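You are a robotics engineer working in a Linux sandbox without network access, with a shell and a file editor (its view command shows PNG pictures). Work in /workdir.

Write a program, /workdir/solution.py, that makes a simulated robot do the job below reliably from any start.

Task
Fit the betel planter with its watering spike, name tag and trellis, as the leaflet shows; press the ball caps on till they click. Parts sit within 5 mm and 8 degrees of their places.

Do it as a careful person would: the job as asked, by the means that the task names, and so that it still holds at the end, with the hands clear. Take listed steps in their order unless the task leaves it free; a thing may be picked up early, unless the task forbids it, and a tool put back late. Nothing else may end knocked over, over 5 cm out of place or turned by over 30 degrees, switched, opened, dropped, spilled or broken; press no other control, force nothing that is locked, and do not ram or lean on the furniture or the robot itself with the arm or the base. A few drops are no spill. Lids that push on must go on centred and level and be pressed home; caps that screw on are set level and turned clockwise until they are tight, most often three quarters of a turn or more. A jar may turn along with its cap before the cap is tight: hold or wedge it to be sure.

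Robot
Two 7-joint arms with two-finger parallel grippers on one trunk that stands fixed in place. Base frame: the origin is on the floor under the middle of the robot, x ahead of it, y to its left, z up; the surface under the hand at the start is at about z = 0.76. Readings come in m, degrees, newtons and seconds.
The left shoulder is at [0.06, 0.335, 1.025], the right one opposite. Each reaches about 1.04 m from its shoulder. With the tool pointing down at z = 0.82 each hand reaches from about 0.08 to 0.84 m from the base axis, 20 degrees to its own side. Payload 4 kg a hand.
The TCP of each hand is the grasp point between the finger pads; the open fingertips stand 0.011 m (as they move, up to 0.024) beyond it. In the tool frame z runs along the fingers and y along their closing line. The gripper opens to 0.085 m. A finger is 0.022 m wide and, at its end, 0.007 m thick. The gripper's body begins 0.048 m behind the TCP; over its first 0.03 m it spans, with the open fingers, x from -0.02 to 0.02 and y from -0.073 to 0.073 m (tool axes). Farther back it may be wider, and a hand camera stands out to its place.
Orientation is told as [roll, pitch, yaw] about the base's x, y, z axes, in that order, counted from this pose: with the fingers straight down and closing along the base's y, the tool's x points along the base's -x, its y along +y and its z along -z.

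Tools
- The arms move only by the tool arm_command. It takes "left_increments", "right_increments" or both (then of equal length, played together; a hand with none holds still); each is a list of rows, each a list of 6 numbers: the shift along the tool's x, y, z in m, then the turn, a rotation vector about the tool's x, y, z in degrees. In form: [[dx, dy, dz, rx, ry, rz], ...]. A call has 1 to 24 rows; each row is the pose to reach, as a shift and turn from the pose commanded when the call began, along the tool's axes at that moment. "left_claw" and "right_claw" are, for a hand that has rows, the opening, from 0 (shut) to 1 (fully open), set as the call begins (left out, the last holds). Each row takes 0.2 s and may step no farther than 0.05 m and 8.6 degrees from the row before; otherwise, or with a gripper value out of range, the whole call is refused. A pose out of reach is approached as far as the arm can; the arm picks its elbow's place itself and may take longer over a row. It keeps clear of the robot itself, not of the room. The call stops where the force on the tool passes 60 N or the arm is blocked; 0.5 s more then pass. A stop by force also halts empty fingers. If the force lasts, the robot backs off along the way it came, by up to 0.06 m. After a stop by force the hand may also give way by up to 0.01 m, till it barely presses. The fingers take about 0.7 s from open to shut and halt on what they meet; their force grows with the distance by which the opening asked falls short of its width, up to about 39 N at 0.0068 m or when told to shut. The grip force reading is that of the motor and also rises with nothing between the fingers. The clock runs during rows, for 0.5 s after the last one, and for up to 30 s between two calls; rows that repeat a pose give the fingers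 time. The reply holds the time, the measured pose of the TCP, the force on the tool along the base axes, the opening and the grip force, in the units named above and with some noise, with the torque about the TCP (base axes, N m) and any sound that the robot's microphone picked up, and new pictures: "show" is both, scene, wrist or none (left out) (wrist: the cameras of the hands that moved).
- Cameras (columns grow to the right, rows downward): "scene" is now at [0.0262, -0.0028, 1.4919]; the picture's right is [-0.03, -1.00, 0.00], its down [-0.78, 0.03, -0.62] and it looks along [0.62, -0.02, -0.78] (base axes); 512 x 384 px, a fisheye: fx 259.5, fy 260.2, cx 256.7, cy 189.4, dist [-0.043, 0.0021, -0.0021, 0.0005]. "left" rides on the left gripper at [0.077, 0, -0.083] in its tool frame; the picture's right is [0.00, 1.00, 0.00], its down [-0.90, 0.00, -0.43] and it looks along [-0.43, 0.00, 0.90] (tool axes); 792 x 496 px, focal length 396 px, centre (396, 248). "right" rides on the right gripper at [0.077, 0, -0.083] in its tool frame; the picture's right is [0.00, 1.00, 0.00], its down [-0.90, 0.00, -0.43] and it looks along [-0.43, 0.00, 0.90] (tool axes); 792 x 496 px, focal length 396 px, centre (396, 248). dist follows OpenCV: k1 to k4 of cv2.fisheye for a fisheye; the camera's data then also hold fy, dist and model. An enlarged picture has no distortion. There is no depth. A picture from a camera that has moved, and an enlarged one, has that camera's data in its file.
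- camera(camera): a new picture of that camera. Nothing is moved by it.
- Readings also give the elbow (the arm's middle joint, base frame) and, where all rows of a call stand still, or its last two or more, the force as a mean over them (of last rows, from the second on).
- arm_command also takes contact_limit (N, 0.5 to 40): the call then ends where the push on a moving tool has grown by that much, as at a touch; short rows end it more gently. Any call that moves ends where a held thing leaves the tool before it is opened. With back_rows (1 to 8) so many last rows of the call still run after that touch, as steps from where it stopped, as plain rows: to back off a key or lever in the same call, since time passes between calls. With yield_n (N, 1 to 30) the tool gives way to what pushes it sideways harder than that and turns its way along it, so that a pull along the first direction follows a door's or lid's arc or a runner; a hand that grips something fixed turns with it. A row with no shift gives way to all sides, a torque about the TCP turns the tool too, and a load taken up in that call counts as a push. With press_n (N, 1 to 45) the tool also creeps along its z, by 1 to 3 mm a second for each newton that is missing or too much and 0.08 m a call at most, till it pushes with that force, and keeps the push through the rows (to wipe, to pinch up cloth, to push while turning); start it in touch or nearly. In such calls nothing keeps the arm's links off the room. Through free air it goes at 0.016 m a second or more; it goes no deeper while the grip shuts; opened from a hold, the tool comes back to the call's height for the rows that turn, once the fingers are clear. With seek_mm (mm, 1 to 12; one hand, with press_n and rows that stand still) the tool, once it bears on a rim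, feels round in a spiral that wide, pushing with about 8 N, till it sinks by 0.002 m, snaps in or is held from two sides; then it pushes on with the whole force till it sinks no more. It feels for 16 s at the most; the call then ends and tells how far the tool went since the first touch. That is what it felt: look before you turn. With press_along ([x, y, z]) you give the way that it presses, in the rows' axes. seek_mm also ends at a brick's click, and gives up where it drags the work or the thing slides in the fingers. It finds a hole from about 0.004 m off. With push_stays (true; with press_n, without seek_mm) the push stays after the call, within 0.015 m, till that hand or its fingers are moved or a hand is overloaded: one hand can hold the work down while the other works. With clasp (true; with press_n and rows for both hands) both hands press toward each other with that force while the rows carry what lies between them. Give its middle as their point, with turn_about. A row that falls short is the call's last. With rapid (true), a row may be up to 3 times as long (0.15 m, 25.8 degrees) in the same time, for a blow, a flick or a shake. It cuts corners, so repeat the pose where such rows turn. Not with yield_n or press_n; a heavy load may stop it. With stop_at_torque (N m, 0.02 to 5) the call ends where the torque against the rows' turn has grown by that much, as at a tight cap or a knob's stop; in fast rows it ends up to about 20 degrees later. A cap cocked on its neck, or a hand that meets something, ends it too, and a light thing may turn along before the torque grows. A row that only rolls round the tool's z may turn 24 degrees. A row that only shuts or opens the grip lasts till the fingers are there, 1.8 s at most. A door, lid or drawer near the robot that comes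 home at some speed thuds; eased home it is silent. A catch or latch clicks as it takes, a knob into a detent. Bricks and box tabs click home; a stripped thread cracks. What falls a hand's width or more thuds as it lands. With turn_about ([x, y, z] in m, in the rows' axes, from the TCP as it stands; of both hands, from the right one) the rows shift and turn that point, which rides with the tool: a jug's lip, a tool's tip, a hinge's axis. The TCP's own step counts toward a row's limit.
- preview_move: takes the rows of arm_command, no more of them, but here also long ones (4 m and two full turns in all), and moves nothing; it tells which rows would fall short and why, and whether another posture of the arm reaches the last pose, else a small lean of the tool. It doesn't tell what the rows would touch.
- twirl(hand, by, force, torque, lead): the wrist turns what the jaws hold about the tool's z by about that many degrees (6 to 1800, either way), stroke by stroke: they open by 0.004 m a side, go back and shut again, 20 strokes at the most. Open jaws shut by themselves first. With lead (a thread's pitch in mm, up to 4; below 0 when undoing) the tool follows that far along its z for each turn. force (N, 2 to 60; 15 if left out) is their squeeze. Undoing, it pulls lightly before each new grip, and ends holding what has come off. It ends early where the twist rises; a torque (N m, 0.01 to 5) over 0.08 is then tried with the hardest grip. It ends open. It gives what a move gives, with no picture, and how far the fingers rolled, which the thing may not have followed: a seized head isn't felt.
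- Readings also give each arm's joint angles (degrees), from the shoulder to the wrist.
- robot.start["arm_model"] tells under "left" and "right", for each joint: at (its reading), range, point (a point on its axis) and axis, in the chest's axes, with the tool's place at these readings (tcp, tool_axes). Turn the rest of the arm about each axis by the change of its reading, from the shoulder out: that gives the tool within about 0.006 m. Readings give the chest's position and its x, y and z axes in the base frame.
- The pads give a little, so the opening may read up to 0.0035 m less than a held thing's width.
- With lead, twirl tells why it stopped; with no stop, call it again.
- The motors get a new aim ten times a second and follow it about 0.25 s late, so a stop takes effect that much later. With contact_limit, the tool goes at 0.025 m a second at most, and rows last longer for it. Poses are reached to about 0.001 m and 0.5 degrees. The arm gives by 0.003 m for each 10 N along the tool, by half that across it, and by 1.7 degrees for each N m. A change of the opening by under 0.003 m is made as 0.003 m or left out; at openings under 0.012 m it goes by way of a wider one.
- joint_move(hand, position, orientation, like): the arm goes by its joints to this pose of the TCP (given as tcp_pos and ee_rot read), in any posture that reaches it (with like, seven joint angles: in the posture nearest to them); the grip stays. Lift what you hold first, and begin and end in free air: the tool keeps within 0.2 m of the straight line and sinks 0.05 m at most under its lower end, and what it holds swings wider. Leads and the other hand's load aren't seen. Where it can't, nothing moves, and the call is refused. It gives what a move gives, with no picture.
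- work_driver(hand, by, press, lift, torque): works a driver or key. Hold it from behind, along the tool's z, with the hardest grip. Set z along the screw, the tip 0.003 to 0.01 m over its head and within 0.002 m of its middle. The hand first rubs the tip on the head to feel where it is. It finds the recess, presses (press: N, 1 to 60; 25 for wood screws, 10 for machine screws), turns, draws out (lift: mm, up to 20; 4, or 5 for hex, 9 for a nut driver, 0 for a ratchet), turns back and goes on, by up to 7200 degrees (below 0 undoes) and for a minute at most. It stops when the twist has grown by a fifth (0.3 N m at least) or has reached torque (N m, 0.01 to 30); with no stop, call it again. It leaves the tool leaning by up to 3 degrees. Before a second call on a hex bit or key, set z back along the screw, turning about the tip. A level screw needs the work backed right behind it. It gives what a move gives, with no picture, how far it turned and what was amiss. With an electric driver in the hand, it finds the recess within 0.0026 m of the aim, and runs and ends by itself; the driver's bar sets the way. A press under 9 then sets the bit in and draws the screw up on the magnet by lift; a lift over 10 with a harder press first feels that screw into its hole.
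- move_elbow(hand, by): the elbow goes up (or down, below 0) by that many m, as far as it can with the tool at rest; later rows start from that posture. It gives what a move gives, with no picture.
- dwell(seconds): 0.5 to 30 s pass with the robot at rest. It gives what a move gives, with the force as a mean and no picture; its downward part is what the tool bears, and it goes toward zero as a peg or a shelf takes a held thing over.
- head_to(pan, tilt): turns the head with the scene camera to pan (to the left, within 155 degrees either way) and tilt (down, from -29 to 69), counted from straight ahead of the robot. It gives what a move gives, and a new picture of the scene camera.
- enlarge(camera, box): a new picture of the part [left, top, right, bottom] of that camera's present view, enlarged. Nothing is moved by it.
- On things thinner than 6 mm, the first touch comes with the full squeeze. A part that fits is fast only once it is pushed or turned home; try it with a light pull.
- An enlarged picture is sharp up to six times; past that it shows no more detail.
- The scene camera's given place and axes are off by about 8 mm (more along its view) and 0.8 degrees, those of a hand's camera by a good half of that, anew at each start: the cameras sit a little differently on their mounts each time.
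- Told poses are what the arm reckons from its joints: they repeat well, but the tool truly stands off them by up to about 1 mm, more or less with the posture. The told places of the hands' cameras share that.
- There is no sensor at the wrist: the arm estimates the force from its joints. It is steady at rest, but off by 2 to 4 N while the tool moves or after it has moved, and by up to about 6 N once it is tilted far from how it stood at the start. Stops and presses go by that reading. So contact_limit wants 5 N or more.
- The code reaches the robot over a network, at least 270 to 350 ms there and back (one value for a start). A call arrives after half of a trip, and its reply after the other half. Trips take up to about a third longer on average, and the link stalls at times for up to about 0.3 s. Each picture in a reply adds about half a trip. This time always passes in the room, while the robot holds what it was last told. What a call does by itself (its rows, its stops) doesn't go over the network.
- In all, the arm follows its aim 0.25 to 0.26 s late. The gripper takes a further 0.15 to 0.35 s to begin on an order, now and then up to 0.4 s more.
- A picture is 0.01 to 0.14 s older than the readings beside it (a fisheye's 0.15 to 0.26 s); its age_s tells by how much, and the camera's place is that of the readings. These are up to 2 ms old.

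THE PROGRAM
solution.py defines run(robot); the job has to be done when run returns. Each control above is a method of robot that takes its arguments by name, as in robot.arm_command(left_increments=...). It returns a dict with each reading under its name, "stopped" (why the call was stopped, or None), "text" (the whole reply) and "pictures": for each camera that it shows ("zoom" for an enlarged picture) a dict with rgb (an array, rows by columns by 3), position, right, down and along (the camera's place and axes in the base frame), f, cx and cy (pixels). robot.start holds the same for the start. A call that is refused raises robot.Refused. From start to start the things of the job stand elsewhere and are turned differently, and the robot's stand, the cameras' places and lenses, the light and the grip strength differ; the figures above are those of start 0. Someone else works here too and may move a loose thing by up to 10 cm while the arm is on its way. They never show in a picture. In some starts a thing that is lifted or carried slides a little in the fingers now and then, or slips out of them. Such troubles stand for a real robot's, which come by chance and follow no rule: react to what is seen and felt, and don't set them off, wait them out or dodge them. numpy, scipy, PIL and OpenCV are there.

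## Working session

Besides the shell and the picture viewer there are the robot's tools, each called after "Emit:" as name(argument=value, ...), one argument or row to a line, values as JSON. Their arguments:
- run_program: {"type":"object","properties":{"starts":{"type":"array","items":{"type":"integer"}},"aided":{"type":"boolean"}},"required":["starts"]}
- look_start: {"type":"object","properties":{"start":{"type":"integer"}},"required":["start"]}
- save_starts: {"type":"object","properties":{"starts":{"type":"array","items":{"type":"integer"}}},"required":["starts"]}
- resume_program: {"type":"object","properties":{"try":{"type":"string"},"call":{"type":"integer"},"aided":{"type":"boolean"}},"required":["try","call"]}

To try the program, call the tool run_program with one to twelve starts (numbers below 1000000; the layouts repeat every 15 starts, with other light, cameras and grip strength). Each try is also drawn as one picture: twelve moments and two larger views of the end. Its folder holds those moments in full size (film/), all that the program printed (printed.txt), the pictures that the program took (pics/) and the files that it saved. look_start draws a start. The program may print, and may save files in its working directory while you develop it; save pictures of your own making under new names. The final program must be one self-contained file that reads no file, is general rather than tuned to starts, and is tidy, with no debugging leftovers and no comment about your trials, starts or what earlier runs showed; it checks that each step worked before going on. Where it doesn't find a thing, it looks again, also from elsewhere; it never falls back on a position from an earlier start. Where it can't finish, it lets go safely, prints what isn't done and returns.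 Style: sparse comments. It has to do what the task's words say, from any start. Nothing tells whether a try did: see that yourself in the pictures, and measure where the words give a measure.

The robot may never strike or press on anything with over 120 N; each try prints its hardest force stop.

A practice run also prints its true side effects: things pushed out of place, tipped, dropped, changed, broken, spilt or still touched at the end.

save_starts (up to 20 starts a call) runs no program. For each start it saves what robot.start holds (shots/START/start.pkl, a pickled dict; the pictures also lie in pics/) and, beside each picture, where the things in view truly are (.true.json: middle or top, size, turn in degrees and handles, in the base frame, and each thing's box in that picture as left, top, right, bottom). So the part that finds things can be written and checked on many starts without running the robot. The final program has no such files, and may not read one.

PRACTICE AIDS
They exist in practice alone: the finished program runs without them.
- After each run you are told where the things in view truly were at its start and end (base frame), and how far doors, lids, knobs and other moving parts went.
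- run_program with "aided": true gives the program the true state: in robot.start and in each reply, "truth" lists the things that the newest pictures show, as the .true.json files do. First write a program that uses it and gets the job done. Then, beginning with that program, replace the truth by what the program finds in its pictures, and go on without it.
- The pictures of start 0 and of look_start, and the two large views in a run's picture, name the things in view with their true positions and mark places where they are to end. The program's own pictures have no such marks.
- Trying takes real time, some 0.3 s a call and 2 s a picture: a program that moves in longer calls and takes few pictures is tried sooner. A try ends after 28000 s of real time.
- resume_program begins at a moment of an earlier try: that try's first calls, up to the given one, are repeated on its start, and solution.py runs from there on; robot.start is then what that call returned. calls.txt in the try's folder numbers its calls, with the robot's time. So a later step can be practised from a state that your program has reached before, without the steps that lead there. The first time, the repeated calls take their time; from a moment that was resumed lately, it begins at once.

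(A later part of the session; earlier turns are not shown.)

```bash
cd /workdir && cat src/c_vision.py src/z_dev.py
```

```text
# ---------------------------------------------------------------- vision

# Per colour: hue, its tolerance, and the saturations between which it becomes certain.
COLOURS = np.array([(133, 24, 0.15, 0.3), (39.5, 5.5, 0.18, 0.33), (47.5, 5, 0.3, 0.5),
                    (14, 6, 0.22, 0.42), (31, 5, 0.18, 0.33)], 'f4')


def likeness(hsv, colour):
    hue, width, pale, sure = np.moveaxis(COLOURS[colour], -1, 0)
    off = np.square((hsv[..., 0] - hue) / width)
    return ((hsv[..., 1] - pale) / (sure - pale)).clip(0, 1) * (hsv[..., 2] / 12 - 1).clip(0, 1) / (1 + off * off * off)


def told_pose(picture):
    axes = np.stack([picture['right'], picture['down'], picture['along']], 1)
    return frame(picture['position'], Rotation.from_matrix(axes).as_matrix())


class Camera:
    """A hand camera: its told place on the hand, its error on the mount and its colour cast."""

    def __init__(self, picture, hand):
        self.on_hand, self.mount, self.white = inv(hand) @ told_pose(picture), np.eye(4), np.ones(3, 'f4')
        self.lens = {key: picture[key] for key in ('rgb', 'f', 'cx', 'cy')}


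class View:
    """A hand camera's picture, or without one, what it would see from that pose of the hand."""

    def __init__(self, camera, hand, gap, picture=None):
        lens = picture or camera.lens
        self.camera, self.hand, self.rgb, self.f = camera, hand, np.asarray(lens['rgb']), lens['f']
        self.middle, self.size = np.array([lens['cx'], lens['cy']]) - 0.5, np.array(self.rgb.shape[1::-1])
        balls = finger_balls(gap)
        self.fingers, self.held = np.c_[apply(hand, balls[:, :3]), balls[:, 3]], []

    @property
    def pose(self):
        return self.hand @ self.camera.on_hand @ self.camera.mount

    @property
    def eye(self):
        return self.pose[:3, 3]

    def image(self):
        return cv2.GaussianBlur(self.rgb.astype('f4') / self.camera.white, (0, 0), 0.7)

    def project(self, P):
        pose = self.pose
        c = (P - pose[:3, 3]) @ pose[:3, :3]
        return self.middle + self.f * c[..., :2] / np.maximum(c[..., 2:], MM)

    def rays(self, pixels):
        pose = self.pose
        return (pixels - self.middle) / self.f @ pose[:3, :2].T + pose[:3, 2]

    def hit(self, pixels, z):
        """Where the pixels' rays meet the level z."""
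        rays, eye = self.rays(pixels), self.eye
        return eye + rays * ((z - eye[2]) / np.minimum(rays[..., 2], -1e-3))[..., None]

    def shows(self, P):
        eye, pixels = self.eye, self.project(P)
        to = self.fingers[:, :3] - eye
        along = unit(P - eye) @ to.T
        hidden = (along ** 2 > norm(to) ** 2 - self.fingers[:, 3] ** 2) & (along < norm(P - eye)[:, None])
        return ((pixels > 3) & (pixels < self.size - 4)).all(1) & ~hidden.any(1)

    def paint(self, thing, scale):
        """The thing's pieces as (colour, polygon), farthest first."""
        shape = thing.shape
        order = np.argsort(-np.abs(shape.z.mean(1) - apply(inv(thing.pose), self.eye)[2]))
        corners = (self.project(apply(thing.pose, shape.corners)).clip(-2000, 3000) + 0.5) * scale - 0.5
        return [(int(shape.colour[i]), cv2.convexHull(corners[i].round().astype('i4'))[:, 0])
                for i in order if shape.colour[i] != HOLE]

    def outline(self, thing, others, only=None):
        """The thing's visible edges: points, directions across them, and the colours behind and ahead."""
        eye = self.eye
        pixel = norm(thing.centre - eye) / self.f
        P, tangent = thing.shape.edges(apply(inv(thing.pose), eye), round(3 * pixel / MM + 0.5) * MM)
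        P = apply(thing.pose, P)
        across = cross(tangent @ thing.pose[:3, :3].T, unit(P - eye))
        keep = self.shows(P) & (norm(across) > 0.15)
        P, across = P[keep], unit(across[keep])
        beside = across * max(1.2 * pixel, 0.5 * MM)
        world = [thing] + [other for other in others + self.held if other is not thing]
        depth, colours = cast(world, eye, unit(np.vstack([P, P - beside, P + beside]) - eye),
                              np.repeat([0.2 * MM, 0, 0], len(P)))
        colours = colours.reshape(3, -1)[1:].T
        own = np.isin(colours, only or thing.shape.colour) & (colours < HOLE)
        keep = (depth[:len(P)] > norm(P - eye) - 0.5 * MM) & (colours[:, 0] != colours[:, 1]) & own.any(1)
        return P[keep], across[keep], colours[keep]

    def edge_evidence(self, P, across, colours, reach):
        """Offsets across each edge, and at each of them its sharpness and the expected change of colour."""
        pixels = self.project(P)
        step = (self.project(P + across * MM) - pixels) / MM
        offsets = np.maximum(0.5 / norm(step), reach / 20)[:, None] * np.arange(-24, 25)
        at = (pixels[:, None] + offsets[..., None] * step[:, None]).astype('f4')
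        strip = cv2.remap(self.image, at, None, cv2.INTER_LINEAR, borderMode=cv2.BORDER_REPLICATE)
        hsv, colours = cv2.cvtColor(strip, cv2.COLOR_RGB2HSV), colours.T[..., None]
        behind, ahead = likeness(hsv, np.minimum(colours, WOOD)) * (colours < HOLE)
        darker = np.log((hsv[:, :-8, 2] + 3) / (hsv[:, 8:, 2] + 3)) * ((colours[1] == HOLE) * 1.5 - (colours[0] == HOLE) * 1.5)
        own = np.maximum(behind[:, :-8], ahead[:, 8:])
        change = np.max([behind[:, :-8] - behind[:, 8:], ahead[:, 8:] - ahead[:, :-8], own * darker], 0).clip(0, 1)
        slope = norm(strip[:, 5:-3] - strip[:, 3:-5]) * own * (0.15 + change)
        return offsets[:, 4:-4], slope / (slope.max(1, keepdims=True) + 6), change


def fit(thing, views, others, slack, reach=5 * MM, only=None, pivot=None):
    """Moves the thing onto its edges in the views; slack is its freedom in mm and degrees, in the frame pivot if given.

    Returns the share of its outline that the pictures bear out.
    """
    slack, moved = np.repeat([MM, DEG], 3) * slack, np.zeros(6)
    for span in (reach, reach * 0.5, reach * 0.25):
        about = frame(thing.centre) if pivot is None else pivot
        axes, centre, rows, seeing = about[:3, :3], about[:3, 3], [], []
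        for view in views:
            P, across, colours = view.outline(thing, others, only)
            if len(P):
                seeing.append(view)
                rows.append((np.c_[across @ axes, cross(P - centre, across) @ axes], norm(P - view.eye) / view.f,
                             *view.edge_evidence(P, across, colours, span)))
        if sum(len(r[0]) for r in rows) < 10:
            return 0.0
        J, pixel, offsets, evidence, change = (np.concatenate(a) for a in zip(*rows))
        views, step, each, noise = seeing, np.zeros(6), np.arange(len(J)), 0.6 * pixel + 0.3 * MM
        for width in span * np.array([1, 0.7, 0.5, 0.35, 0.25]):
            width = np.maximum(width, noise)
            off = (offsets - (J @ step)[:, None]) / width[:, None]
            best = (evidence * np.exp(-off ** 2 / 2)).argmax(1).clip(1, offsets.shape[1] - 2)
            a, b, c = (evidence[each, best + k] for k in (-1, 0, 1))
            peak = ((a - c) / np.minimum(2 * (a - 2 * b + c), -1e-6)).clip(-1, 1)
            found = offsets[each, best] + peak * (offsets[:, 1] - offsets[:, 0])
            weight = b / (1 + ((found - J @ step) / width) ** 2) ** 2 / noise ** 2
            step = np.linalg.solve(J.T * weight @ J + np.diag(slack ** -2), J.T * weight @ found - moved / slack ** 2)
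        moved += step
        thing.turn_by(axes @ step[3:], centre)
        thing.pose = shifted(thing.pose, axes @ step[:3])
    borne_out = np.minimum(2 * change[each, best], 1) * np.exp(-((found - J @ step) / noise) ** 2 / 2)
    return borne_out.sum() / (len(J) + 10)


def guesses(kind, view, others, levels, within):
    """Scored resting poses that match the colours which the other things leave unexplained."""
    shape, (main, rests) = SHAPES[kind], LOOKS[kind]
    scale = min(1.0, max(view.eye[2] - levels[0], 0.05) / view.f / (0.8 * MM + shape.radius / 45))
    hsv = cv2.cvtColor(cv2.resize(view.image, None, fx=scale, fy=scale, interpolation=cv2.INTER_AREA), cv2.COLOR_RGB2HSV)
    like = {colour: likeness(hsv, colour) for colour in set(shape.colour) - {HOLE, OTHER}}
    explained = np.zeros(hsv.shape[:2], 'u1')
    for other in others:
        if main in other.shape.colour:
            for colour, polygon in view.paint(other, scale):
                if colour == main:
                    cv2.fillConvexPoly(explained, polygon, 1)
    like[main][cv2.dilate(explained, np.ones((3, 3))) > 0] *= 0.4
    _, _, stats, middles = cv2.connectedComponentsWithStats((like[main] > 0.55).astype('u1'))
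    pixels, found = (middles + 0.5) / scale - 0.5, []
    least = 300 if kind == 'planter' else 15
    blobs = [b for b in 1 + np.argsort(-stats[1:, 4]) if stats[b, 4] > least and within(view.hit(pixels[b], levels[0]))]
    for blob, level, (roll, tilt, yaws) in itertools.product(blobs[:6], levels, rests):
        z = level - ((shape.corners - shape.centre) @ resting_axes(roll, tilt, 0)[2]).min()
        spot, scored = view.hit(pixels[blob], z), []
        for R in (resting_axes(roll, tilt, yaw) for yaw in yaws):
            score, shift = match(view.paint(Thing(kind, frame(spot - R @ shape.centre, R)), scale), like, stats[blob])
            scored.append((score, frame(view.hit(pixels[blob] + shift / scale, z) - R @ shape.centre, R)))
        found += [s for i, s in enumerate(scored) if s[0] >= max(0.15, scored[i - 1][0], scored[(i + 1) % len(scored)][0])]
    return found


def match(polygons, like, blob):
    """Slides painted polygons over a blob; returns the best score and its shift."""
    points = np.vstack([p for _, p in polygons])
    corner, size = points.min(0) - 3, np.ptp(points, axis=0) + 7
    if size.max() > 400:
        return 0.0, np.zeros(2)
    stencil = np.full(size[::-1], OTHER, 'u1')
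    for colour, polygon in polygons:
        cv2.fillConvexPoly(stencil, polygon - corner, colour)
    play = np.minimum(np.abs(blob[2:4] - size) // 2 + size // 6 + 2, 60)
    window, score = tuple(int(n) for n in size + 2 * play), 0
    for colour, seen in like.items():
        inside = (stencil == colour).astype('f4')
        seen = cv2.warpAffine(seen, np.c_[np.eye(2), play - corner], window, flags=cv2.INTER_NEAREST)
        score = score + cv2.matchTemplate(seen, 2 * inside - 0.7 * cv2.dilate(inside, np.ones((7, 7))), cv2.TM_CCORR)
    _, best, _, at = cv2.minMaxLoc(score)
    return best / 1.3 / max((stencil != OTHER).sum(), 1), at - play


def find(kind, views, others, table, levels, count, within):
    """Up to count things of this kind that the views show besides the others, the surest first."""
    downward = [view for view in views if view.pose[2, 2] < -0.87] or views
    poses = sorted((g for view in downward for g in guesses(kind, view, others, levels, within)), key=lambda g: -g[0])
    lean, tried, fitted = 0.1 if kind in ('planter', 'rack') else 8, [], []
    for _, pose in poses:
        thing = Thing(kind, pose)
        if len(tried) >= 6 + 6 * count or any(
                norm(thing.centre - t.centre) < 8 * MM and angle(pose, t.pose) < 25 for t in tried):
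            continue
        tried.append(Thing(kind, pose))
        support = fit(thing, views, others, (10, 10, 6, lean, lean, 10), reach=9 * MM)
        if support > 0.25:
            support = fit(thing, views, others, (3, 3, 3, lean, lean, 5), reach=3 * MM)
            settled = thing.settled()
            at_rest = fit(settled, views, others, (3, 3, 3, 0.02, 0.02, 5), reach=3 * MM)
            if at_rest > support - 0.04:
                support, thing = at_rest, settled
        if support > 0.4 and -8 * MM < clearance(thing.surface, 0, [], table).min() and clearance(
                thing.surface, 0, others, table).min() < 13 * MM:
            fitted.append((support, thing))
    things = []
    for support, thing in sorted(fitted, key=lambda f: -f[0]):
        if len(things) < count and clearance(thing.centre[None], 0, things, 0)[0] > 4 * MM:
            things.append(thing)
            thing.sure = support > 0.6
            thing.support = support  #dev
    find.debug = fitted  #dev
    return things


def white_balance(views):
    pixels = np.vstack([view.rgb[::4, ::4].reshape(-1, 3) for view in views]).astype('f4')
    pixels = pixels[(pixels.max(1) < 245) & (pixels.min(1) > 50)]
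    return np.median(pixels / pixels[:, 1:2], 0)


def common_marks(views):
    """For each two views, the pixels at which they show the same spots."""
    sift, found, pairs = cv2.SIFT_create(1500, contrastThreshold=0.02), [], []
    for view in views:
        keys, marks = sift.detectAndCompute(cv2.cvtColor(view.rgb, cv2.COLOR_RGB2GRAY), None)
        if len(keys) > 20:
            found.append((view, np.array([k.pt for k in keys]) - 0.25, marks))
    for (a, pixels_a, marks_a), (b, pixels_b, marks_b) in itertools.combinations(found, 2):
        matches = np.array([(m.queryIdx, m.trainIdx) for m, n in cv2.BFMatcher().knnMatch(marks_a, marks_b, k=2)
                            if m.distance < 0.8 * n.distance], int).reshape(-1, 2)
        pairs.append((a, pixels_a[matches[:, 0]], b, pixels_b[matches[:, 1]]))
    return pairs


def calibrate(cameras, pairs, table):
    """Fits the cameras' mounts and the table's height so that the cloth's pattern agrees in all views."""
    flat = []
    for a, u, b, v in pairs:
        close = np.flatnonzero(norm(a.hit(u, table) - b.hit(v, table)) < 0.03)
        if len(close) >= 15:
            close = close[::1 + len(close) // 80]
            flat.append((a, u[close], b, v[close]))

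    def misfit(x):
        for camera, error in zip(cameras, x[1:].reshape(-1, 6)):
            camera.mount = frame(error[:3] * MM, turn(error[3:] * 0.1 * DEG))
        z = table + x[0] * MM
        return np.concatenate([(a.hit(u, z) - b.hit(v, z))[:, :2].ravel() / MM for a, u, b, v in flat] + [x / 20])

    x = np.zeros(1 + 6 * len(cameras))
    for scale in (4, 1, 0.5):
        x = least_squares(misfit, x, loss='cauchy', f_scale=scale, max_nfev=15).x
    log('calibration', x, np.median(np.abs(misfit(x))), len(flat))  #dev
    if np.median(np.abs(misfit(x))) > 2 or len(flat) < 6:
        raise Failed('the cameras do not agree on the table')
    return table + x[0] * MM


def leaflet_pose(pairs, table, behind):
    """The plane through most of the raised marks beyond x = behind; None if there is none."""
    points = []
    for a, u, b, v in pairs:
        ray_a, ray_b, base = unit(a.rays(u)), unit(b.rays(v)), b.eye - a.eye
        n = cross(ray_a, ray_b)
        P = a.eye + ray_a * ((cross(base, ray_b) * n).sum(1) / (norm(n) ** 2 + 1e-9))[:, None]
        points.append(P[(np.abs(unit(n) @ base) < 2 * MM) & (norm(n) > 0.12) & (P[:, 2] > table + 0.02)
                        & (P[:, 2] < table + 0.3) & (P[:, 0] > behind) & (P[:, 0] < behind + 0.4)])
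    P = np.vstack(points)
    best = P[:0], None
    for yaw, tilt in itertools.product(range(-30, 31, 2), range(0, 46, 3)):
        R = resting_axes(0, tilt, yaw)
        close = np.abs((P @ R[:, 0])[:, None] - P[::3] @ R[:, 0]) < 5 * MM
        if close.size and close.sum(0).max() > len(best[0]):
            best = P[close[:, close.sum(0).argmax()]], R
    P, R = best
    if len(P) < 30:
        return None
    middle = R @ np.percentile(P @ R, [3, 97], axis=0).mean(0)
    return frame(middle + R[:, 2] * (table - middle[2]) / R[2, 2], R)




import time as _time, pickle as _pickle, os as _os
np.set_printoptions(precision=2, suppress=True, linewidth=200)
_LOG = {'t': 0, 'n': 0, 'f': None, 'pic': {}, 'shots': 0, 'start': _time.time()}


def log(*a):
    if _LOG['f'] is None:
        _LOG['f'] = open('log.txt', 'w')
    a = [round(float(x), 2) if isinstance(x, (float, np.floating)) else x for x in a]
    print(f"[{_LOG['n']:3d} {_LOG['t']:5.0f}s]", *a, file=_LOG['f'], flush=True)


def shot(view, things, others, name, **extra):
    _LOG['shots'] += 1
    c = view.camera
    with open('shots.pkl', 'ab') as f:
        _pickle.dump(dict(**extra, name=name, call=_LOG['n'], pic=view.serial, hand=view.hand, on_hand=c.on_hand, mount=c.mount, white=c.white,
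                          f=view.f, middle=view.middle, fingers=view.fingers, things=[(t.kind, t.pose) for t in things],
                          held=[(t.kind, t.pose) for t in view.held if t not in things],
                          others=[(t.kind, t.pose) for t in others if t not in things]), f)


_look = Arm.look


def _logged_look(self):
    view = _look(self)
    n = _LOG['pic'][self.name] = _LOG['pic'].get(self.name, 0) + 1
    view.serial = (self.name, n)
    shot(view, [], self.world.solids, 'look')
    return view


Arm.look = _logged_look


class Logged:
    def __init__(self, robot):
        self.robot, self.start, self.Refused, self.time, self.truth = robot, robot.start, robot.Refused, 0, {}

    def __getattr__(self, name):
        def call(**kw):
            _LOG['n'] += 1
            r = getattr(self.robot, name)(**kw)
            self.time = _LOG['t'] = r.get('time', _LOG['t'])
            for line in r.get('text', '').split('\n'):
                if 'heard' in line:
                    log('  ', line)
            if r.get('truth'):
                with open('truth.pkl', 'ab') as f:
                    _pickle.dump((_LOG['n'], r['truth']), f)
            with open('calls.pkl', 'ab') as f:
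                _pickle.dump((_LOG['n'], name, {k: v for k, v in kw.items() if 'increments' not in k}, {k: v for k, v in r.items() if k not in ('pictures', 'truth')}), f)
            return r
        return call
```

```bash
cd /workdir && cat src/b_shapes.py
```

```text
# ---------------------------------------------------------------- the things

GREEN, BAMBOO, YELLOW, CLAY, WOOD, HOLE, OTHER = range(7)


class Shape:
    """Upright frusta, each (colour, z0, z1, size at z0, size at z1, x, y) in mm.

    A size is a radius or the half sides of a rectangle. An opening is a thin piece of colour HOLE.
    """

    def __init__(self, *pieces):
        pieces = [p + (0, 0)[len(p) - 5:] for p in pieces]
        self.colour = np.array([p[0] for p in pieces])
        self.round = np.array([np.isscalar(p[3]) for p in pieces])
        self.z = np.array([p[1:3] for p in pieces]) * MM
        self.size = np.array([[np.broadcast_to(s, 2) for s in p[3:5]] for p in pieces]) * MM
        self.xy = np.array([p[5:] for p in pieces]) * MM
        self.slope = (self.size[:, 1] - self.size[:, 0]) / np.diff(self.z)
        self.corners, self.faces = (np.array(a) for a in zip(*map(self._polytope, range(len(pieces)))))
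        points = self.corners.reshape(-1, 3)
        self.centre = (points.min(0) + points.max(0)) / 2
        self.radius = norm(points - self.centre).max()

    def _polytope(self, i):
        a = np.arange(24) * 15 * DEG if self.round[i] else np.repeat(np.arange(4), 6) * 90 * DEG
        out = np.c_[np.cos(a), np.sin(a)]
        rim = out if self.round[i] else out + out[:, ::-1] * [-1, 1]
        corners = np.vstack([np.c_[self.xy[i] + rim * s, np.full(24, z)] for s, z in zip(self.size[i], self.z[i])])
        slope = out ** 2 @ self.slope[i]
        sides = np.c_[out, -slope, out @ self.xy[i] + out ** 2 @ self.size[i, 0] - slope * self.z[i, 0]]
        faces = np.vstack([sides, [0, 0, -1, -self.z[i, 0]], [0, 0, 1, self.z[i, 1]]])
        return corners, faces / norm(faces[:, :3])[:, None]

    def distance(self, P):
        z = P[:, 2, None]
        size = self.size[:, 0] + self.slope * (np.clip(z, *self.z.T) - self.z[:, 0])[..., None]
        d = np.abs(P[:, None, :2] - self.xy)
        d = np.array([np.where(self.round, norm(d), d[..., 0]) - size[..., 0],
                      np.where(self.round, -1.0, d[..., 1] - size[..., 1]),
                      np.maximum(self.z[:, 0] - z, z - self.z[:, 1])])
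        return (np.sqrt((np.maximum(d, 0) ** 2).sum(0)) + np.minimum(d.max(0), 0)).min(1)

    def cast(self, eye, rays, shrink):
        """Distance along each ray to the first piece, and its colour."""
        room = (self.faces[..., 3] - self.faces[..., :3] @ eye).astype('f4')[..., None] - shrink.astype('f4')
        rate = self.faces[..., :3].astype('f4') @ rays.T.astype('f4') + np.float32(1e-12)
        t = room / rate
        enter, leave = (t * (rate < 0)).max(1), np.where(rate > 0, t, np.inf).min(1)
        enter[enter >= leave] = np.inf
        return enter.min(0), self.colour[enter.argmin(0)]

    @functools.cache
    def samples(self, step):
        """Points and tangents on the rims and corners, and the (piece, height) of points for round pieces' limbs."""
        def shares(length, least, most):
            n = int(np.clip(length / step, least, most))
            return (np.arange(n) + 0.5) / n

        points, tangents, limbs = [], [], []
        for i, corners in enumerate(self.corners):
            if self.round[i]:
                limbs += [(i, s * np.ptp(self.z[i])) for s in shares(np.ptp(self.z[i]), 1, 24)]
                for r, z in zip(self.size[i, :, 0], self.z[i]):
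                    a = 2 * np.pi * shares(2 * np.pi * r, 8, 48)
                    points.append(np.c_[self.xy[i] + r * np.c_[np.cos(a), np.sin(a)], np.full(len(a), z)])
                    tangents.append(np.c_[-np.sin(a), np.cos(a), 0 * a])
            else:
                low, high = corners[::6].reshape(2, 4, 3)
                for a, b in zip([*low, *high, *low], [*np.roll(low, 1, 0), *np.roll(high, 1, 0), *high]):
                    points.append(a + np.outer(shares(norm(b - a), 1, 24), b - a))
                    tangents.append(np.tile(unit(b - a), (len(points[-1]), 1)))
        return np.vstack(points), np.vstack(tangents), np.array(limbs).reshape(-1, 2)

    def edges(self, eye, step):
        points, tangents, limbs = self.samples(step)
        i, height = np.tile(limbs[:, 0].astype(int), 2), np.tile(limbs[:, 1], 2)
        r, slope, to_eye = self.size[i, 0, 0], self.slope[i, 0], eye[:2] - self.xy[i]
        ratio = (r + slope * (eye[2] - self.z[i, 0])) / np.maximum(norm(to_eye), 1e-9)
        a = np.arctan2(to_eye[:, 1], to_eye[:, 0]) + np.arccos(ratio.clip(-1, 1)) * np.repeat([1, -1], len(limbs))
        out, seen = np.c_[np.cos(a), np.sin(a)], np.abs(ratio) < 1
        return (np.vstack([points, np.c_[self.xy[i] + out * (r + slope * height)[:, None], self.z[i, 0] + height][seen]]),
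                np.vstack([tangents, unit(np.c_[out * slope[:, None], np.ones(len(i))])[seen]]))


def rod(colour, z0, z1, size, x=0, y=0):
    return colour, z0, z1, size, size, x, y


def hole(z, size, x=0, y=0):
    return rod(HOLE, z - 0.05, z + 0.05, size, x, y)


def pin(z0, z1, x=0):
    return rod(GREEN, z0, z1 - 2, 4.5, x), (GREEN, z1 - 2, z1, 4.5, 3.5, x, 0)


SOCKET, SLOT, PEGS = (-36, -30), (34, -34), (-75, 75)
STAND_PEGS = (-85, 60), (0, 60), (-85, -30), (0, -30)
SHAPES = {
    'planter': Shape(
        (CLAY, 0, 74, (96, 51), (103, 57)), rod(OTHER, 74, 75, (98, 52)),
        *(rod(CLAY, 74, 82, (105, 4), 0, y) for y in (-56, 56)), *(rod(CLAY, 74, 82, (3.5, 52), x) for x in (-101.5, 101.5)),
        *(piece for x in PEGS for piece in (rod(GREEN, 75, 90, 9, x), *pin(90, 115, x))),
        rod(GREEN, 75, 80, 12.6, *SOCKET), hole(80, 8.6, *SOCKET),
        rod(GREEN, 75, 80.5, (9.5, 5.5), *SLOT), hole(80.5, (6.5, 2.5), *SLOT)),
    'plant': Shape(
        rod(OTHER, 75, 100, 4, 2, 22), rod(OTHER, 100, 152, (30, 12), -10, 14), rod(OTHER, 104, 168, (9, 7), 29, 13),
        (OTHER, 152, 168, (26, 10.5), (20, 9), -4, 16), rod(OTHER, 168, 176, (22, 7.5), 7, 17),
        rod(OTHER, 176, 183, (16, 6), 4, 18.5), rod(OTHER, 183, 188, (6, 3), -1, 19)),
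    'rack': Shape(
        rod(OTHER, 0, 8, (150, 110)), *(rod(WOOD, 8, 18, (4, 55), x, -40) for x in (-50, 50)),
        rod(WOOD, 8, 45, 14.7, -60, 65), hole(45, 8.7, -60, 65), rod(WOOD, 8, 38, (12.5, 8.3), 60, 65)),
    'stand': Shape(rod(OTHER, 0, 8, (150, 110)), *(rod(OTHER, 8, 30, 4.5, *xy) for xy in STAND_PEGS)),
    'leaflet': Shape(rod(OTHER, 0, 320, (30, 230), 25)),
    'clutter': Shape(rod(OTHER, 0, 230, (150, 800), 150)),
    'unknown': Shape(rod(OTHER, 0, 210, (400, 800), 400)),
    'spike': Shape((CLAY, 0, 11.5, 3.8, 7.8), rod(CLAY, 11.5, 32, 7.8), (CLAY, 32, 44, 7.8, 18), rod(CLAY, 44, 68, 18),
                   hole(68, 14.8)),
    'tag': Shape((YELLOW, 0, 8, (1.5, 2), (6, 2)), rod(YELLOW, 8, 52, (6, 2)), rod(YELLOW, 52, 78, (23, 2))),
    'long cane': Shape(rod(BAMBOO, 0, 110, 8.5), *pin(110, 143)),
    'short cane': Shape(rod(BAMBOO, 0, 70, 8.5), *pin(70, 89)),
    'rung': Shape(rod(BAMBOO, 0, 8, (95, 11)), *(hole(z, 5.4, x) for z in (0, 8) for x in PEGS)),
    'cap': Shape(rod(GREEN, 0, 12, 8.5), (GREEN, 12, 16, 8.5, 11.3), rod(GREEN, 16, 25.5, 11.3),
                 (GREEN, 25.5, 31, 11.3, 4.5), hole(0, 5.2)),
}

# Per kind: its main colour, and the ways it can rest as (roll, tilt, the yaws to try).
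LOOKS = {
    'planter': (CLAY, [(0, 0, range(0, 360, 8))]),
    'rack': (WOOD, [(0, 0, range(0, 360, 6))]),
    'spike': (CLAY, [(0, 0, [0]), (0, 73, range(0, 360, 20)), (0, 180, [0])]),
    'tag': (YELLOW, [(0, 0, range(0, 180, 12)), (90, 0, range(0, 360, 15))]),
    'long cane': (BAMBOO, [(0, 0, [0]), (0, 90, range(0, 360, 8))]),
    'short cane': (BAMBOO, [(0, 0, [0]), (0, 90, range(0, 360, 12))]),
    'rung': (BAMBOO, [(0, 0, range(0, 180, 6))]),
    'cap': (GREEN, [(0, 0, [0]), (0, 96, range(0, 360, 30)), (0, 80, []), (0, 141, range(0, 360, 45)), (0, 180, [0])]),
}


@functools.cache
def resting_axes(roll, tilt, yaw):
    return Rotation.from_euler('xyz', [roll, tilt, yaw], degrees=True).as_matrix()


def turns(kind):
    """The turns about its own upright axis that leave a part as it is."""
    return np.array([spin(a) for a in range(0, 360, 15 if SHAPES[kind].round.all() else 180)])


class Thing:
    def __init__(self, kind, pose, resting=False):
        self.kind, self.shape, self.pose, self.resting, self.sure = kind, SHAPES[kind], pose, resting, True

    @property
    def centre(self):
        return apply(self.pose, self.shape.centre)

    @property
    def surface(self):
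        return apply(self.pose, self.shape.edges(EX, 8 * MM)[0])

    def turn_by(self, vector, pivot):
        self.pose = frame(pivot, turn(vector)) @ frame(-pivot) @ self.pose

    def settled(self):
        """A copy in the nearest of its resting attitudes."""
        thing = Thing(self.kind, self.pose, True)
        if self.shape.round.all():
            thing.pose = self.pose = self.pose @ spin(np.arctan2(-self.pose[2, 1], -self.pose[2, 0]) / DEG)
        ups = [thing.pose[:3, :3] @ resting_axes(roll, tilt, 0)[2] for roll, tilt, _ in LOOKS[self.kind][1]]
        thing.turn_by(cross(max(ups, key=lambda up: up[2]), UP), thing.centre)
        return thing


def cast(things, eye, rays, shrink):
    depth, colour = np.full(len(rays), np.inf), np.full(len(rays), OTHER)
    for thing in things:
        to = thing.centre - eye
        near = np.flatnonzero(to @ to - np.maximum(rays @ to, 0) ** 2 < thing.shape.radius ** 2)
        if len(near):
            R = thing.pose[:3, :3]
            t, c = thing.shape.cast((eye - thing.pose[:3, 3]) @ R, rays[near] @ R, shrink[near])
            first = t < depth[near]
            depth[near[first]], colour[near[first]] = t[first], c[first]
    return depth, colour


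def clearance(P, radius, things, table):
    """The free room round each ball; beyond 4 cm it is not told exactly."""
    room = P[..., 2] - table
    for thing in things:
        near = norm(P - thing.centre) - radius < thing.shape.radius + 0.04
        if near.any():
            room[near] = np.minimum(room[near], thing.shape.distance(apply(inv(thing.pose), P[near])))
    return room - radius


def finger_reach(gap):
    """How far the fingertips stand beyond the TCP."""
    return (np.sqrt(57.5 ** 2 - (gap / MM / 2 - 5.7) ** 2) - 33) * MM


def finger_balls(gap):
    """Both fingers and their linkage as balls (x, y, z, radius) in the tool frame."""
    y, z, swing = gap / MM / 2, finger_reach(gap) / MM, 0.68 - 0.8 * gap / 0.085
    heel, knuckle = np.array([y + 25.5, z - 51]), np.array([30.6 + 31.7 * np.cos(swing), 31.7 * np.sin(swing) - 83.5])
    pivot, root = np.array([y + 7.5, z - 44.5]), np.array([13.2, -77.5])
    balls = [(x, y + 3.5, z - back, 3.5) for x in (-8, -2.7, 2.7, 8) for back in (3, 9, 15, 21, 27, 33)]
    balls += [(x, y + out, z - back, r) for x in (-6, 6) for out, back, r in ((8, 22, 5), (10, 33, 7), (17, 43, 8))]
    balls += [(x, *(heel + (knuckle - heel) * s), 9) for x in (-6, 6) for s in (0, 0.33, 0.67, 1)]
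    balls += [(x, *(pivot + (root - pivot) * s), 7) for x in (-12, 0, 12) for s in (0, 0.3, 0.6)]
    balls = np.array(balls) * MM
    return np.vstack([balls, balls * [1, -1, 1, 1]])


def hand_balls(*gaps):
    """The fingers at these openings, the palm, the wrist, and the camera with its housing."""
    body = ([(0, y, -85, 24) for y in (-35, 35)] + [(0, 0, -100, 38), (0, 0, -125, 42)]
            + [(0, 0, -z, 50) for z in (165, 210, 255)] + [(-42, 0, -z, 28) for z in (92, 122)]
            + [(80, y, -85, 29) for y in (-8, 8)] + [(50, 0, -105, 22)] + [(56, y, -140, 35) for y in (-24, 24)])
    return np.vstack([*map(finger_balls, gaps), np.array(body) * MM])
```

Emit:
run_program(
  starts=[1,2,7,10,11,12,13,14],
  aided=true,
)

```text
start 1: the program ran to its end; ended at 685 s after 366 calls; force stops 0; side effects: none; picture: runs/022_start1/film.png
truly, at the start (base frame, m): betel planter middle [0.651, 0.049, 0.854], turned 134.0 degrees; long cane middle [0.63, 0.435, 0.839], turned -90.0 degrees; rung middle [0.487, -0.271, 0.782], turned -88.0 degrees; short cane middle [0.54, 0.435, 0.812], turned -90.0 degrees; long cane middle [0.63, 0.35, 0.839], turned -90.0 degrees; rung middle [0.547, -0.268, 0.782], turned -88.0 degrees; short cane middle [0.54, 0.35, 0.812], turned -90.0 degrees; watering spike middle [0.685, -0.31, 0.794], turned 21.0 degrees; name tag middle [0.625, -0.325, 0.807], turned -88.0 degrees; ball cap middle [0.703, 0.298, 0.775], turned -10.0 degrees; ball cap middle [0.633, 0.498, 0.78], turned -157.0 degrees; cane board middle [0.57, 0.35, 0.775], turned -90.0 degrees; rung board middle [0.557, -0.268, 0.782], turned -88.0 degrees
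truly, at the end (base frame, m): betel planter middle [0.651, 0.049, 0.854], turned 134.0 degrees; long cane middle [0.598, 0.103, 0.921], turned -144.0 degrees; rung middle [0.651, 0.048, 1.042], turned -46.0 degrees; short cane middle [0.599, 0.103, 1.012], turned -95.0 degrees; long cane middle [0.703, -0.005, 0.921], turned -136.0 degrees; rung middle [0.651, 0.049, 0.964], turned -46.0 degrees; short cane middle [0.703, -0.005, 1.012], turned 169.0 degrees; watering spike middle [0.697, 0.043, 0.839], turned 9.0 degrees; name tag middle [0.651, 0.097, 0.839], turned -46.0 degrees; ball cap middle [0.599, 0.103, 1.062], turned -73.0 degrees; ball cap middle [0.703, -0.005, 1.062], turned -161.0 degrees
DONE 676.3

start 2: the program ran to its end; ended at 569 s after 307 calls; force stops 0; side effects: none; picture: runs/022_start2/film.png
truly, at the start (base frame, m): betel planter middle [0.707, 0.144, 0.854], turned -68.0 degrees; long cane middle [0.735, 0.539, 0.839], turned -91.0 degrees; rung middle [0.611, -0.179, 0.782], turned -85.0 degrees; short cane middle [0.645, 0.54, 0.812], turned -91.0 degrees; long cane middle [0.733, 0.454, 0.839], turned -91.0 degrees; rung middle [0.671, -0.174, 0.782], turned -85.0 degrees; short cane middle [0.643, 0.455, 0.812], turned -91.0 degrees; watering spike middle [0.816, -0.09, 0.774], turned -76.0 degrees; name tag middle [0.751, -0.227, 0.807], turned -85.0 degrees; ball cap middle [0.625, 0.586, 0.78], turned 93.0 degrees
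truly, at the end (base frame, m): betel planter middle [0.707, 0.144, 0.854], turned -68.0 degrees; long cane middle [0.679, 0.214, 0.921], turned -141.0 degrees; rung middle [0.708, 0.144, 1.042], turned -67.0 degrees; short cane middle [0.679, 0.213, 1.012], turned -140.0 degrees; long cane middle [0.736, 0.075, 0.921], turned -139.0 degrees; rung middle [0.708, 0.144, 0.964], turned -68.0 degrees; short cane middle [0.736, 0.075, 1.012], turned -82.0 degrees; watering spike middle [0.666, 0.166, 0.839], turned -127.0 degrees; name tag middle [0.688, 0.1, 0.839], turned -68.0 degrees; ball cap middle [0.679, 0.213, 1.062], turned -117.0 degrees; ball cap middle [0.736, 0.075, 1.062], turned 142.0 degrees
DONE 559.9

start 7: the program ran to its end; ended at 595 s after 316 calls; force stops 0; side effects: none; picture: runs/022_start7/film.png
truly, at the start (base frame, m): betel planter middle [0.6, 0.056, 0.854], turned -139.0 degrees; long cane middle [0.662, 0.479, 0.839], turned -96.0 degrees; rung middle [0.486, -0.249, 0.782], turned -93.0 degrees; short cane middle [0.573, 0.489, 0.812], turned -96.0 degrees; long cane middle [0.653, 0.395, 0.839], turned -96.0 degrees; rung middle [0.546, -0.252, 0.782], turned -93.0 degrees; short cane middle [0.563, 0.405, 0.812], turned -96.0 degrees; watering spike middle [0.661, -0.208, 0.802], turned -112.0 degrees; name tag middle [0.618, -0.316, 0.807], turned -93.0 degrees; ball cap middle [0.552, 0.359, 0.78], turned 39.0 degrees; ball cap middle [0.439, 0.441, 0.771], turned 66.0 degrees; cane board middle [0.593, 0.402, 0.775], turned -96.0 degrees; rung board middle [0.556, -0.252, 0.782], turned -93.0 degrees
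truly, at the end (base frame, m): betel planter middle [0.6, 0.056, 0.854], turned -139.0 degrees; long cane middle [0.544, 0.007, 0.921], turned 180.0 degrees; rung middle [0.601, 0.056, 1.042], turned -139.0 degrees; short cane middle [0.545, 0.007, 1.012], turned 176.0 degrees; long cane middle [0.657, 0.105, 0.921], turned -132.0 degrees; rung middle [0.601, 0.057, 0.964], turned -139.0 degrees; short cane middle [0.657, 0.105, 1.012], turned -86.0 degrees; watering spike middle [0.608, 0.103, 0.839], turned -69.0 degrees; name tag middle [0.552, 0.059, 0.839], turned -139.0 degrees; ball cap middle [0.657, 0.105, 1.062], turned 106.0 degrees; ball cap middle [0.545, 0.007, 1.062], turned -55.0 degrees
DONE 586.1

start 10: the program ran to its end; ended at 605 s after 309 calls; force stops 0; side effects: none; picture: runs/022_start10/film.png
truly, at the start (base frame, m): betel planter middle [0.653, 0.004, 0.854], turned 39.0 degrees; long cane middle [0.618, 0.43, 0.839], turned -89.0 degrees; rung middle [0.521, -0.349, 0.782], turned -93.0 degrees; short cane middle [0.528, 0.429, 0.812], turned -89.0 degrees; long cane middle [0.619, 0.345, 0.839], turned -89.0 degrees; rung middle [0.581, -0.351, 0.782], turned -93.0 degrees; short cane middle [0.529, 0.344, 0.812], turned -89.0 degrees; watering spike middle [0.689, -0.415, 0.802], turned -93.0 degrees; name tag middle [0.653, -0.415, 0.807], turned -93.0 degrees; ball cap middle [0.484, 0.446, 0.78], turned -97.0 degrees; ball cap middle [0.567, 0.215, 0.78], turned 108.0 degrees; cane board middle [0.559, 0.344, 0.775], turned -89.0 degrees
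truly, at the end (base frame, m): betel planter middle [0.653, 0.004, 0.854], turned 39.0 degrees; long cane middle [0.595, -0.044, 0.921], turned -161.0 degrees; rung middle [0.653, 0.003, 1.042], turned -140.0 degrees; short cane middle [0.595, -0.044, 1.012], turned -163.0 degrees; long cane middle [0.711, 0.051, 0.921], turned -112.0 degrees; rung middle [0.653, 0.003, 0.964], turned -141.0 degrees; short cane middle [0.712, 0.051, 1.012], turned -61.0 degrees; watering spike middle [0.644, -0.043, 0.839], turned -111.0 degrees; name tag middle [0.701, -0.001, 0.839], turned 40.0 degrees; ball cap middle [0.595, -0.044, 1.062], turned 118.0 degrees; ball cap middle [0.712, 0.051, 1.062], turned 169.0 degrees
DONE 597.9

start 11: the program ran to its end; ended at 577 s after 313 calls; force stops 0; side effects: none; picture: runs/022_start11/film.png
truly, at the start (base frame, m): betel planter middle [0.672, 0.143, 0.854], turned 127.0 degrees; long cane middle [0.631, 0.533, 0.839], turned -90.0 degrees; rung middle [0.516, -0.147, 0.782], turned -89.0 degrees; short cane middle [0.541, 0.532, 0.812], turned -90.0 degrees; long cane middle [0.632, 0.448, 0.839], turned -90.0 degrees; rung middle [0.576, -0.146, 0.782], turned -89.0 degrees; short cane middle [0.542, 0.447, 0.812], turned -90.0 degrees; watering spike middle [0.682, -0.031, 0.802], turned 58.0 degrees; name tag middle [0.652, -0.205, 0.807], turned -89.0 degrees; ball cap middle [0.491, 0.379, 0.78], turned 168.0 degrees; ball cap middle [0.6, 0.392, 0.78], turned -103.0 degrees; rung board middle [0.586, -0.146, 0.782], turned -89.0 degrees; cane board middle [0.572, 0.447, 0.775], turned -90.0 degrees
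truly, at the end (base frame, m): betel planter middle [0.672, 0.143, 0.854], turned 127.0 degrees; long cane middle [0.627, 0.202, 0.921], turned -142.0 degrees; rung middle [0.672, 0.143, 1.042], turned -53.0 degrees; short cane middle [0.627, 0.202, 1.012], turned -157.0 degrees; long cane middle [0.718, 0.084, 0.921], turned -125.0 degrees; rung middle [0.672, 0.142, 0.964], turned -53.0 degrees; short cane middle [0.718, 0.083, 1.012], turned -75.0 degrees; watering spike middle [0.718, 0.133, 0.839], turned 111.0 degrees; name tag middle [0.678, 0.191, 0.839], turned -52.0 degrees; ball cap middle [0.627, 0.202, 1.062], turned 106.0 degrees; ball cap middle [0.718, 0.083, 1.062], turned 89.0 degrees
DONE 567.7

start 12: the program ran to its end; ended at 650 s after 321 calls; force stops 0; side effects: none; picture: runs/022_start12/film.png
truly, at the start (base frame, m): betel planter middle [0.659, 0.08, 0.854], turned 18.0 degrees; long cane middle [0.628, 0.455, 0.839], turned -94.0 degrees; rung middle [0.485, -0.215, 0.782], turned -91.0 degrees; short cane middle [0.538, 0.461, 0.812], turned -94.0 degrees; long cane middle [0.622, 0.37, 0.839], turned -94.0 degrees; rung middle [0.545, -0.216, 0.782], turned -91.0 degrees; short cane middle [0.533, 0.376, 0.812], turned -94.0 degrees; watering spike middle [0.697, -0.295, 0.774], turned -69.0 degrees; name tag middle [0.619, -0.277, 0.807], turned -91.0 degrees; ball cap middle [0.577, 0.35, 0.78], turned -13.0 degrees; ball cap middle [0.658, 0.3, 0.78], turned -9.0 degrees; rung board middle [0.555, -0.216, 0.782], turned -91.0 degrees; cane board middle [0.562, 0.374, 0.775], turned -94.0 degrees
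truly, at the end (base frame, m): betel planter middle [0.659, 0.08, 0.854], turned 18.0 degrees; long cane middle [0.587, 0.056, 0.921], turned -161.0 degrees; rung middle [0.659, 0.08, 1.042], turned -162.0 degrees; short cane middle [0.587, 0.056, 1.012], turned -162.0 degrees; long cane middle [0.73, 0.103, 0.921], turned -109.0 degrees; rung middle [0.659, 0.079, 0.964], turned 18.0 degrees; short cane middle [0.731, 0.103, 1.013], turned -76.0 degrees; watering spike middle [0.633, 0.041, 0.839], turned 3.0 degrees; ball cap middle [0.587, 0.056, 1.062], turned 103.0 degrees; ball cap middle [0.731, 0.103, 1.062], turned 114.0 degrees
DONE 641.0

start 13: the program ran to its end; ended at 559 s after 306 calls; force stops 0; side effects: none; picture: runs/022_start13/film.png
truly, at the start (base frame, m): betel planter middle [0.654, 0.158, 0.854], turned -20.0 degrees; rung middle [0.536, -0.174, 0.782], turned -88.0 degrees; short cane middle [0.6, 0.54, 0.812], turned -83.0 degrees; long cane middle [0.7, 0.466, 0.839], turned -83.0 degrees; rung middle [0.596, -0.171, 0.782], turned -88.0 degrees; short cane middle [0.611, 0.455, 0.812], turned -83.0 degrees; watering spike middle [0.707, -0.144, 0.802], turned -22.0 degrees; name tag middle [0.673, -0.228, 0.807], turned -88.0 degrees; ball cap middle [0.492, 0.526, 0.775], turned -176.0 degrees; ball cap middle [0.58, 0.332, 0.78], turned 106.0 degrees; cane board middle [0.64, 0.459, 0.775], turned -83.0 degrees; rung board middle [0.606, -0.171, 0.782], turned -88.0 degrees
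truly, at the end (base frame, m): betel planter middle [0.654, 0.158, 0.854], turned -20.0 degrees; long cane middle [0.584, 0.183, 0.921], turned -117.0 degrees; rung middle [0.655, 0.158, 1.042], turned -20.0 degrees; short cane middle [0.584, 0.183, 1.012], turned -139.0 degrees; long cane middle [0.725, 0.133, 0.921], turned -124.0 degrees; rung middle [0.655, 0.158, 0.964], turned -20.0 degrees; short cane middle [0.725, 0.133, 1.013], turned -90.0 degrees; watering spike middle [0.611, 0.142, 0.839], turned -24.0 degrees; name tag middle [0.675, 0.115, 0.839], turned -20.0 degrees; ball cap middle [0.584, 0.183, 1.062], turned 167.0 degrees; ball cap middle [0.725, 0.133, 1.062], turned 165.0 degrees
DONE 549.9

start 14: the program ran to its end; ended at 1957 s after 887 calls; force stops 0; side effects: none; picture: runs/022_start14/film.png
truly, at the start (base frame, m): betel planter middle [0.657, 0.154, 0.854], turned -93.0 degrees; long cane middle [0.693, 0.562, 0.839], turned -97.0 degrees; rung middle [0.577, -0.156, 0.782], turned -97.0 degrees; short cane middle [0.603, 0.573, 0.812], turned -97.0 degrees; long cane middle [0.682, 0.477, 0.839], turned -97.0 degrees; rung middle [0.636, -0.164, 0.782], turned -97.0 degrees; short cane middle [0.592, 0.489, 0.812], turned -97.0 degrees; watering spike middle [0.737, -0.265, 0.802], turned 156.0 degrees; name tag middle [0.703, -0.232, 0.807], turned -97.0 degrees; ball cap middle [0.734, 0.319, 0.771], turned 40.0 degrees; ball cap middle [0.602, 0.407, 0.78], turned -147.0 degrees; cane board middle [0.622, 0.485, 0.775], turned -97.0 degrees
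truly, at the end (base frame, m): betel planter middle [0.657, 0.154, 0.854], turned -93.0 degrees; long cane middle [0.652, 0.079, 0.921], turned -172.0 degrees; rung middle [0.656, 0.153, 1.042], turned -94.0 degrees; short cane middle [0.652, 0.078, 1.012], turned -168.0 degrees; long cane middle [0.661, 0.228, 0.921], turned -138.0 degrees; rung middle [0.656, 0.153, 0.964], turned -93.0 degrees; short cane middle [0.661, 0.228, 1.012], turned -145.0 degrees; watering spike middle [0.628, 0.192, 0.839], turned -176.0 degrees; name tag middle [0.621, 0.122, 0.839], turned -94.0 degrees; ball cap middle [0.661, 0.228, 1.062], turned -156.0 degrees; ball cap middle [0.202, -0.031, 0.057], turned 157.0 degrees
Not finished: no loose cap is to be seen. Not fitted: cap.
```

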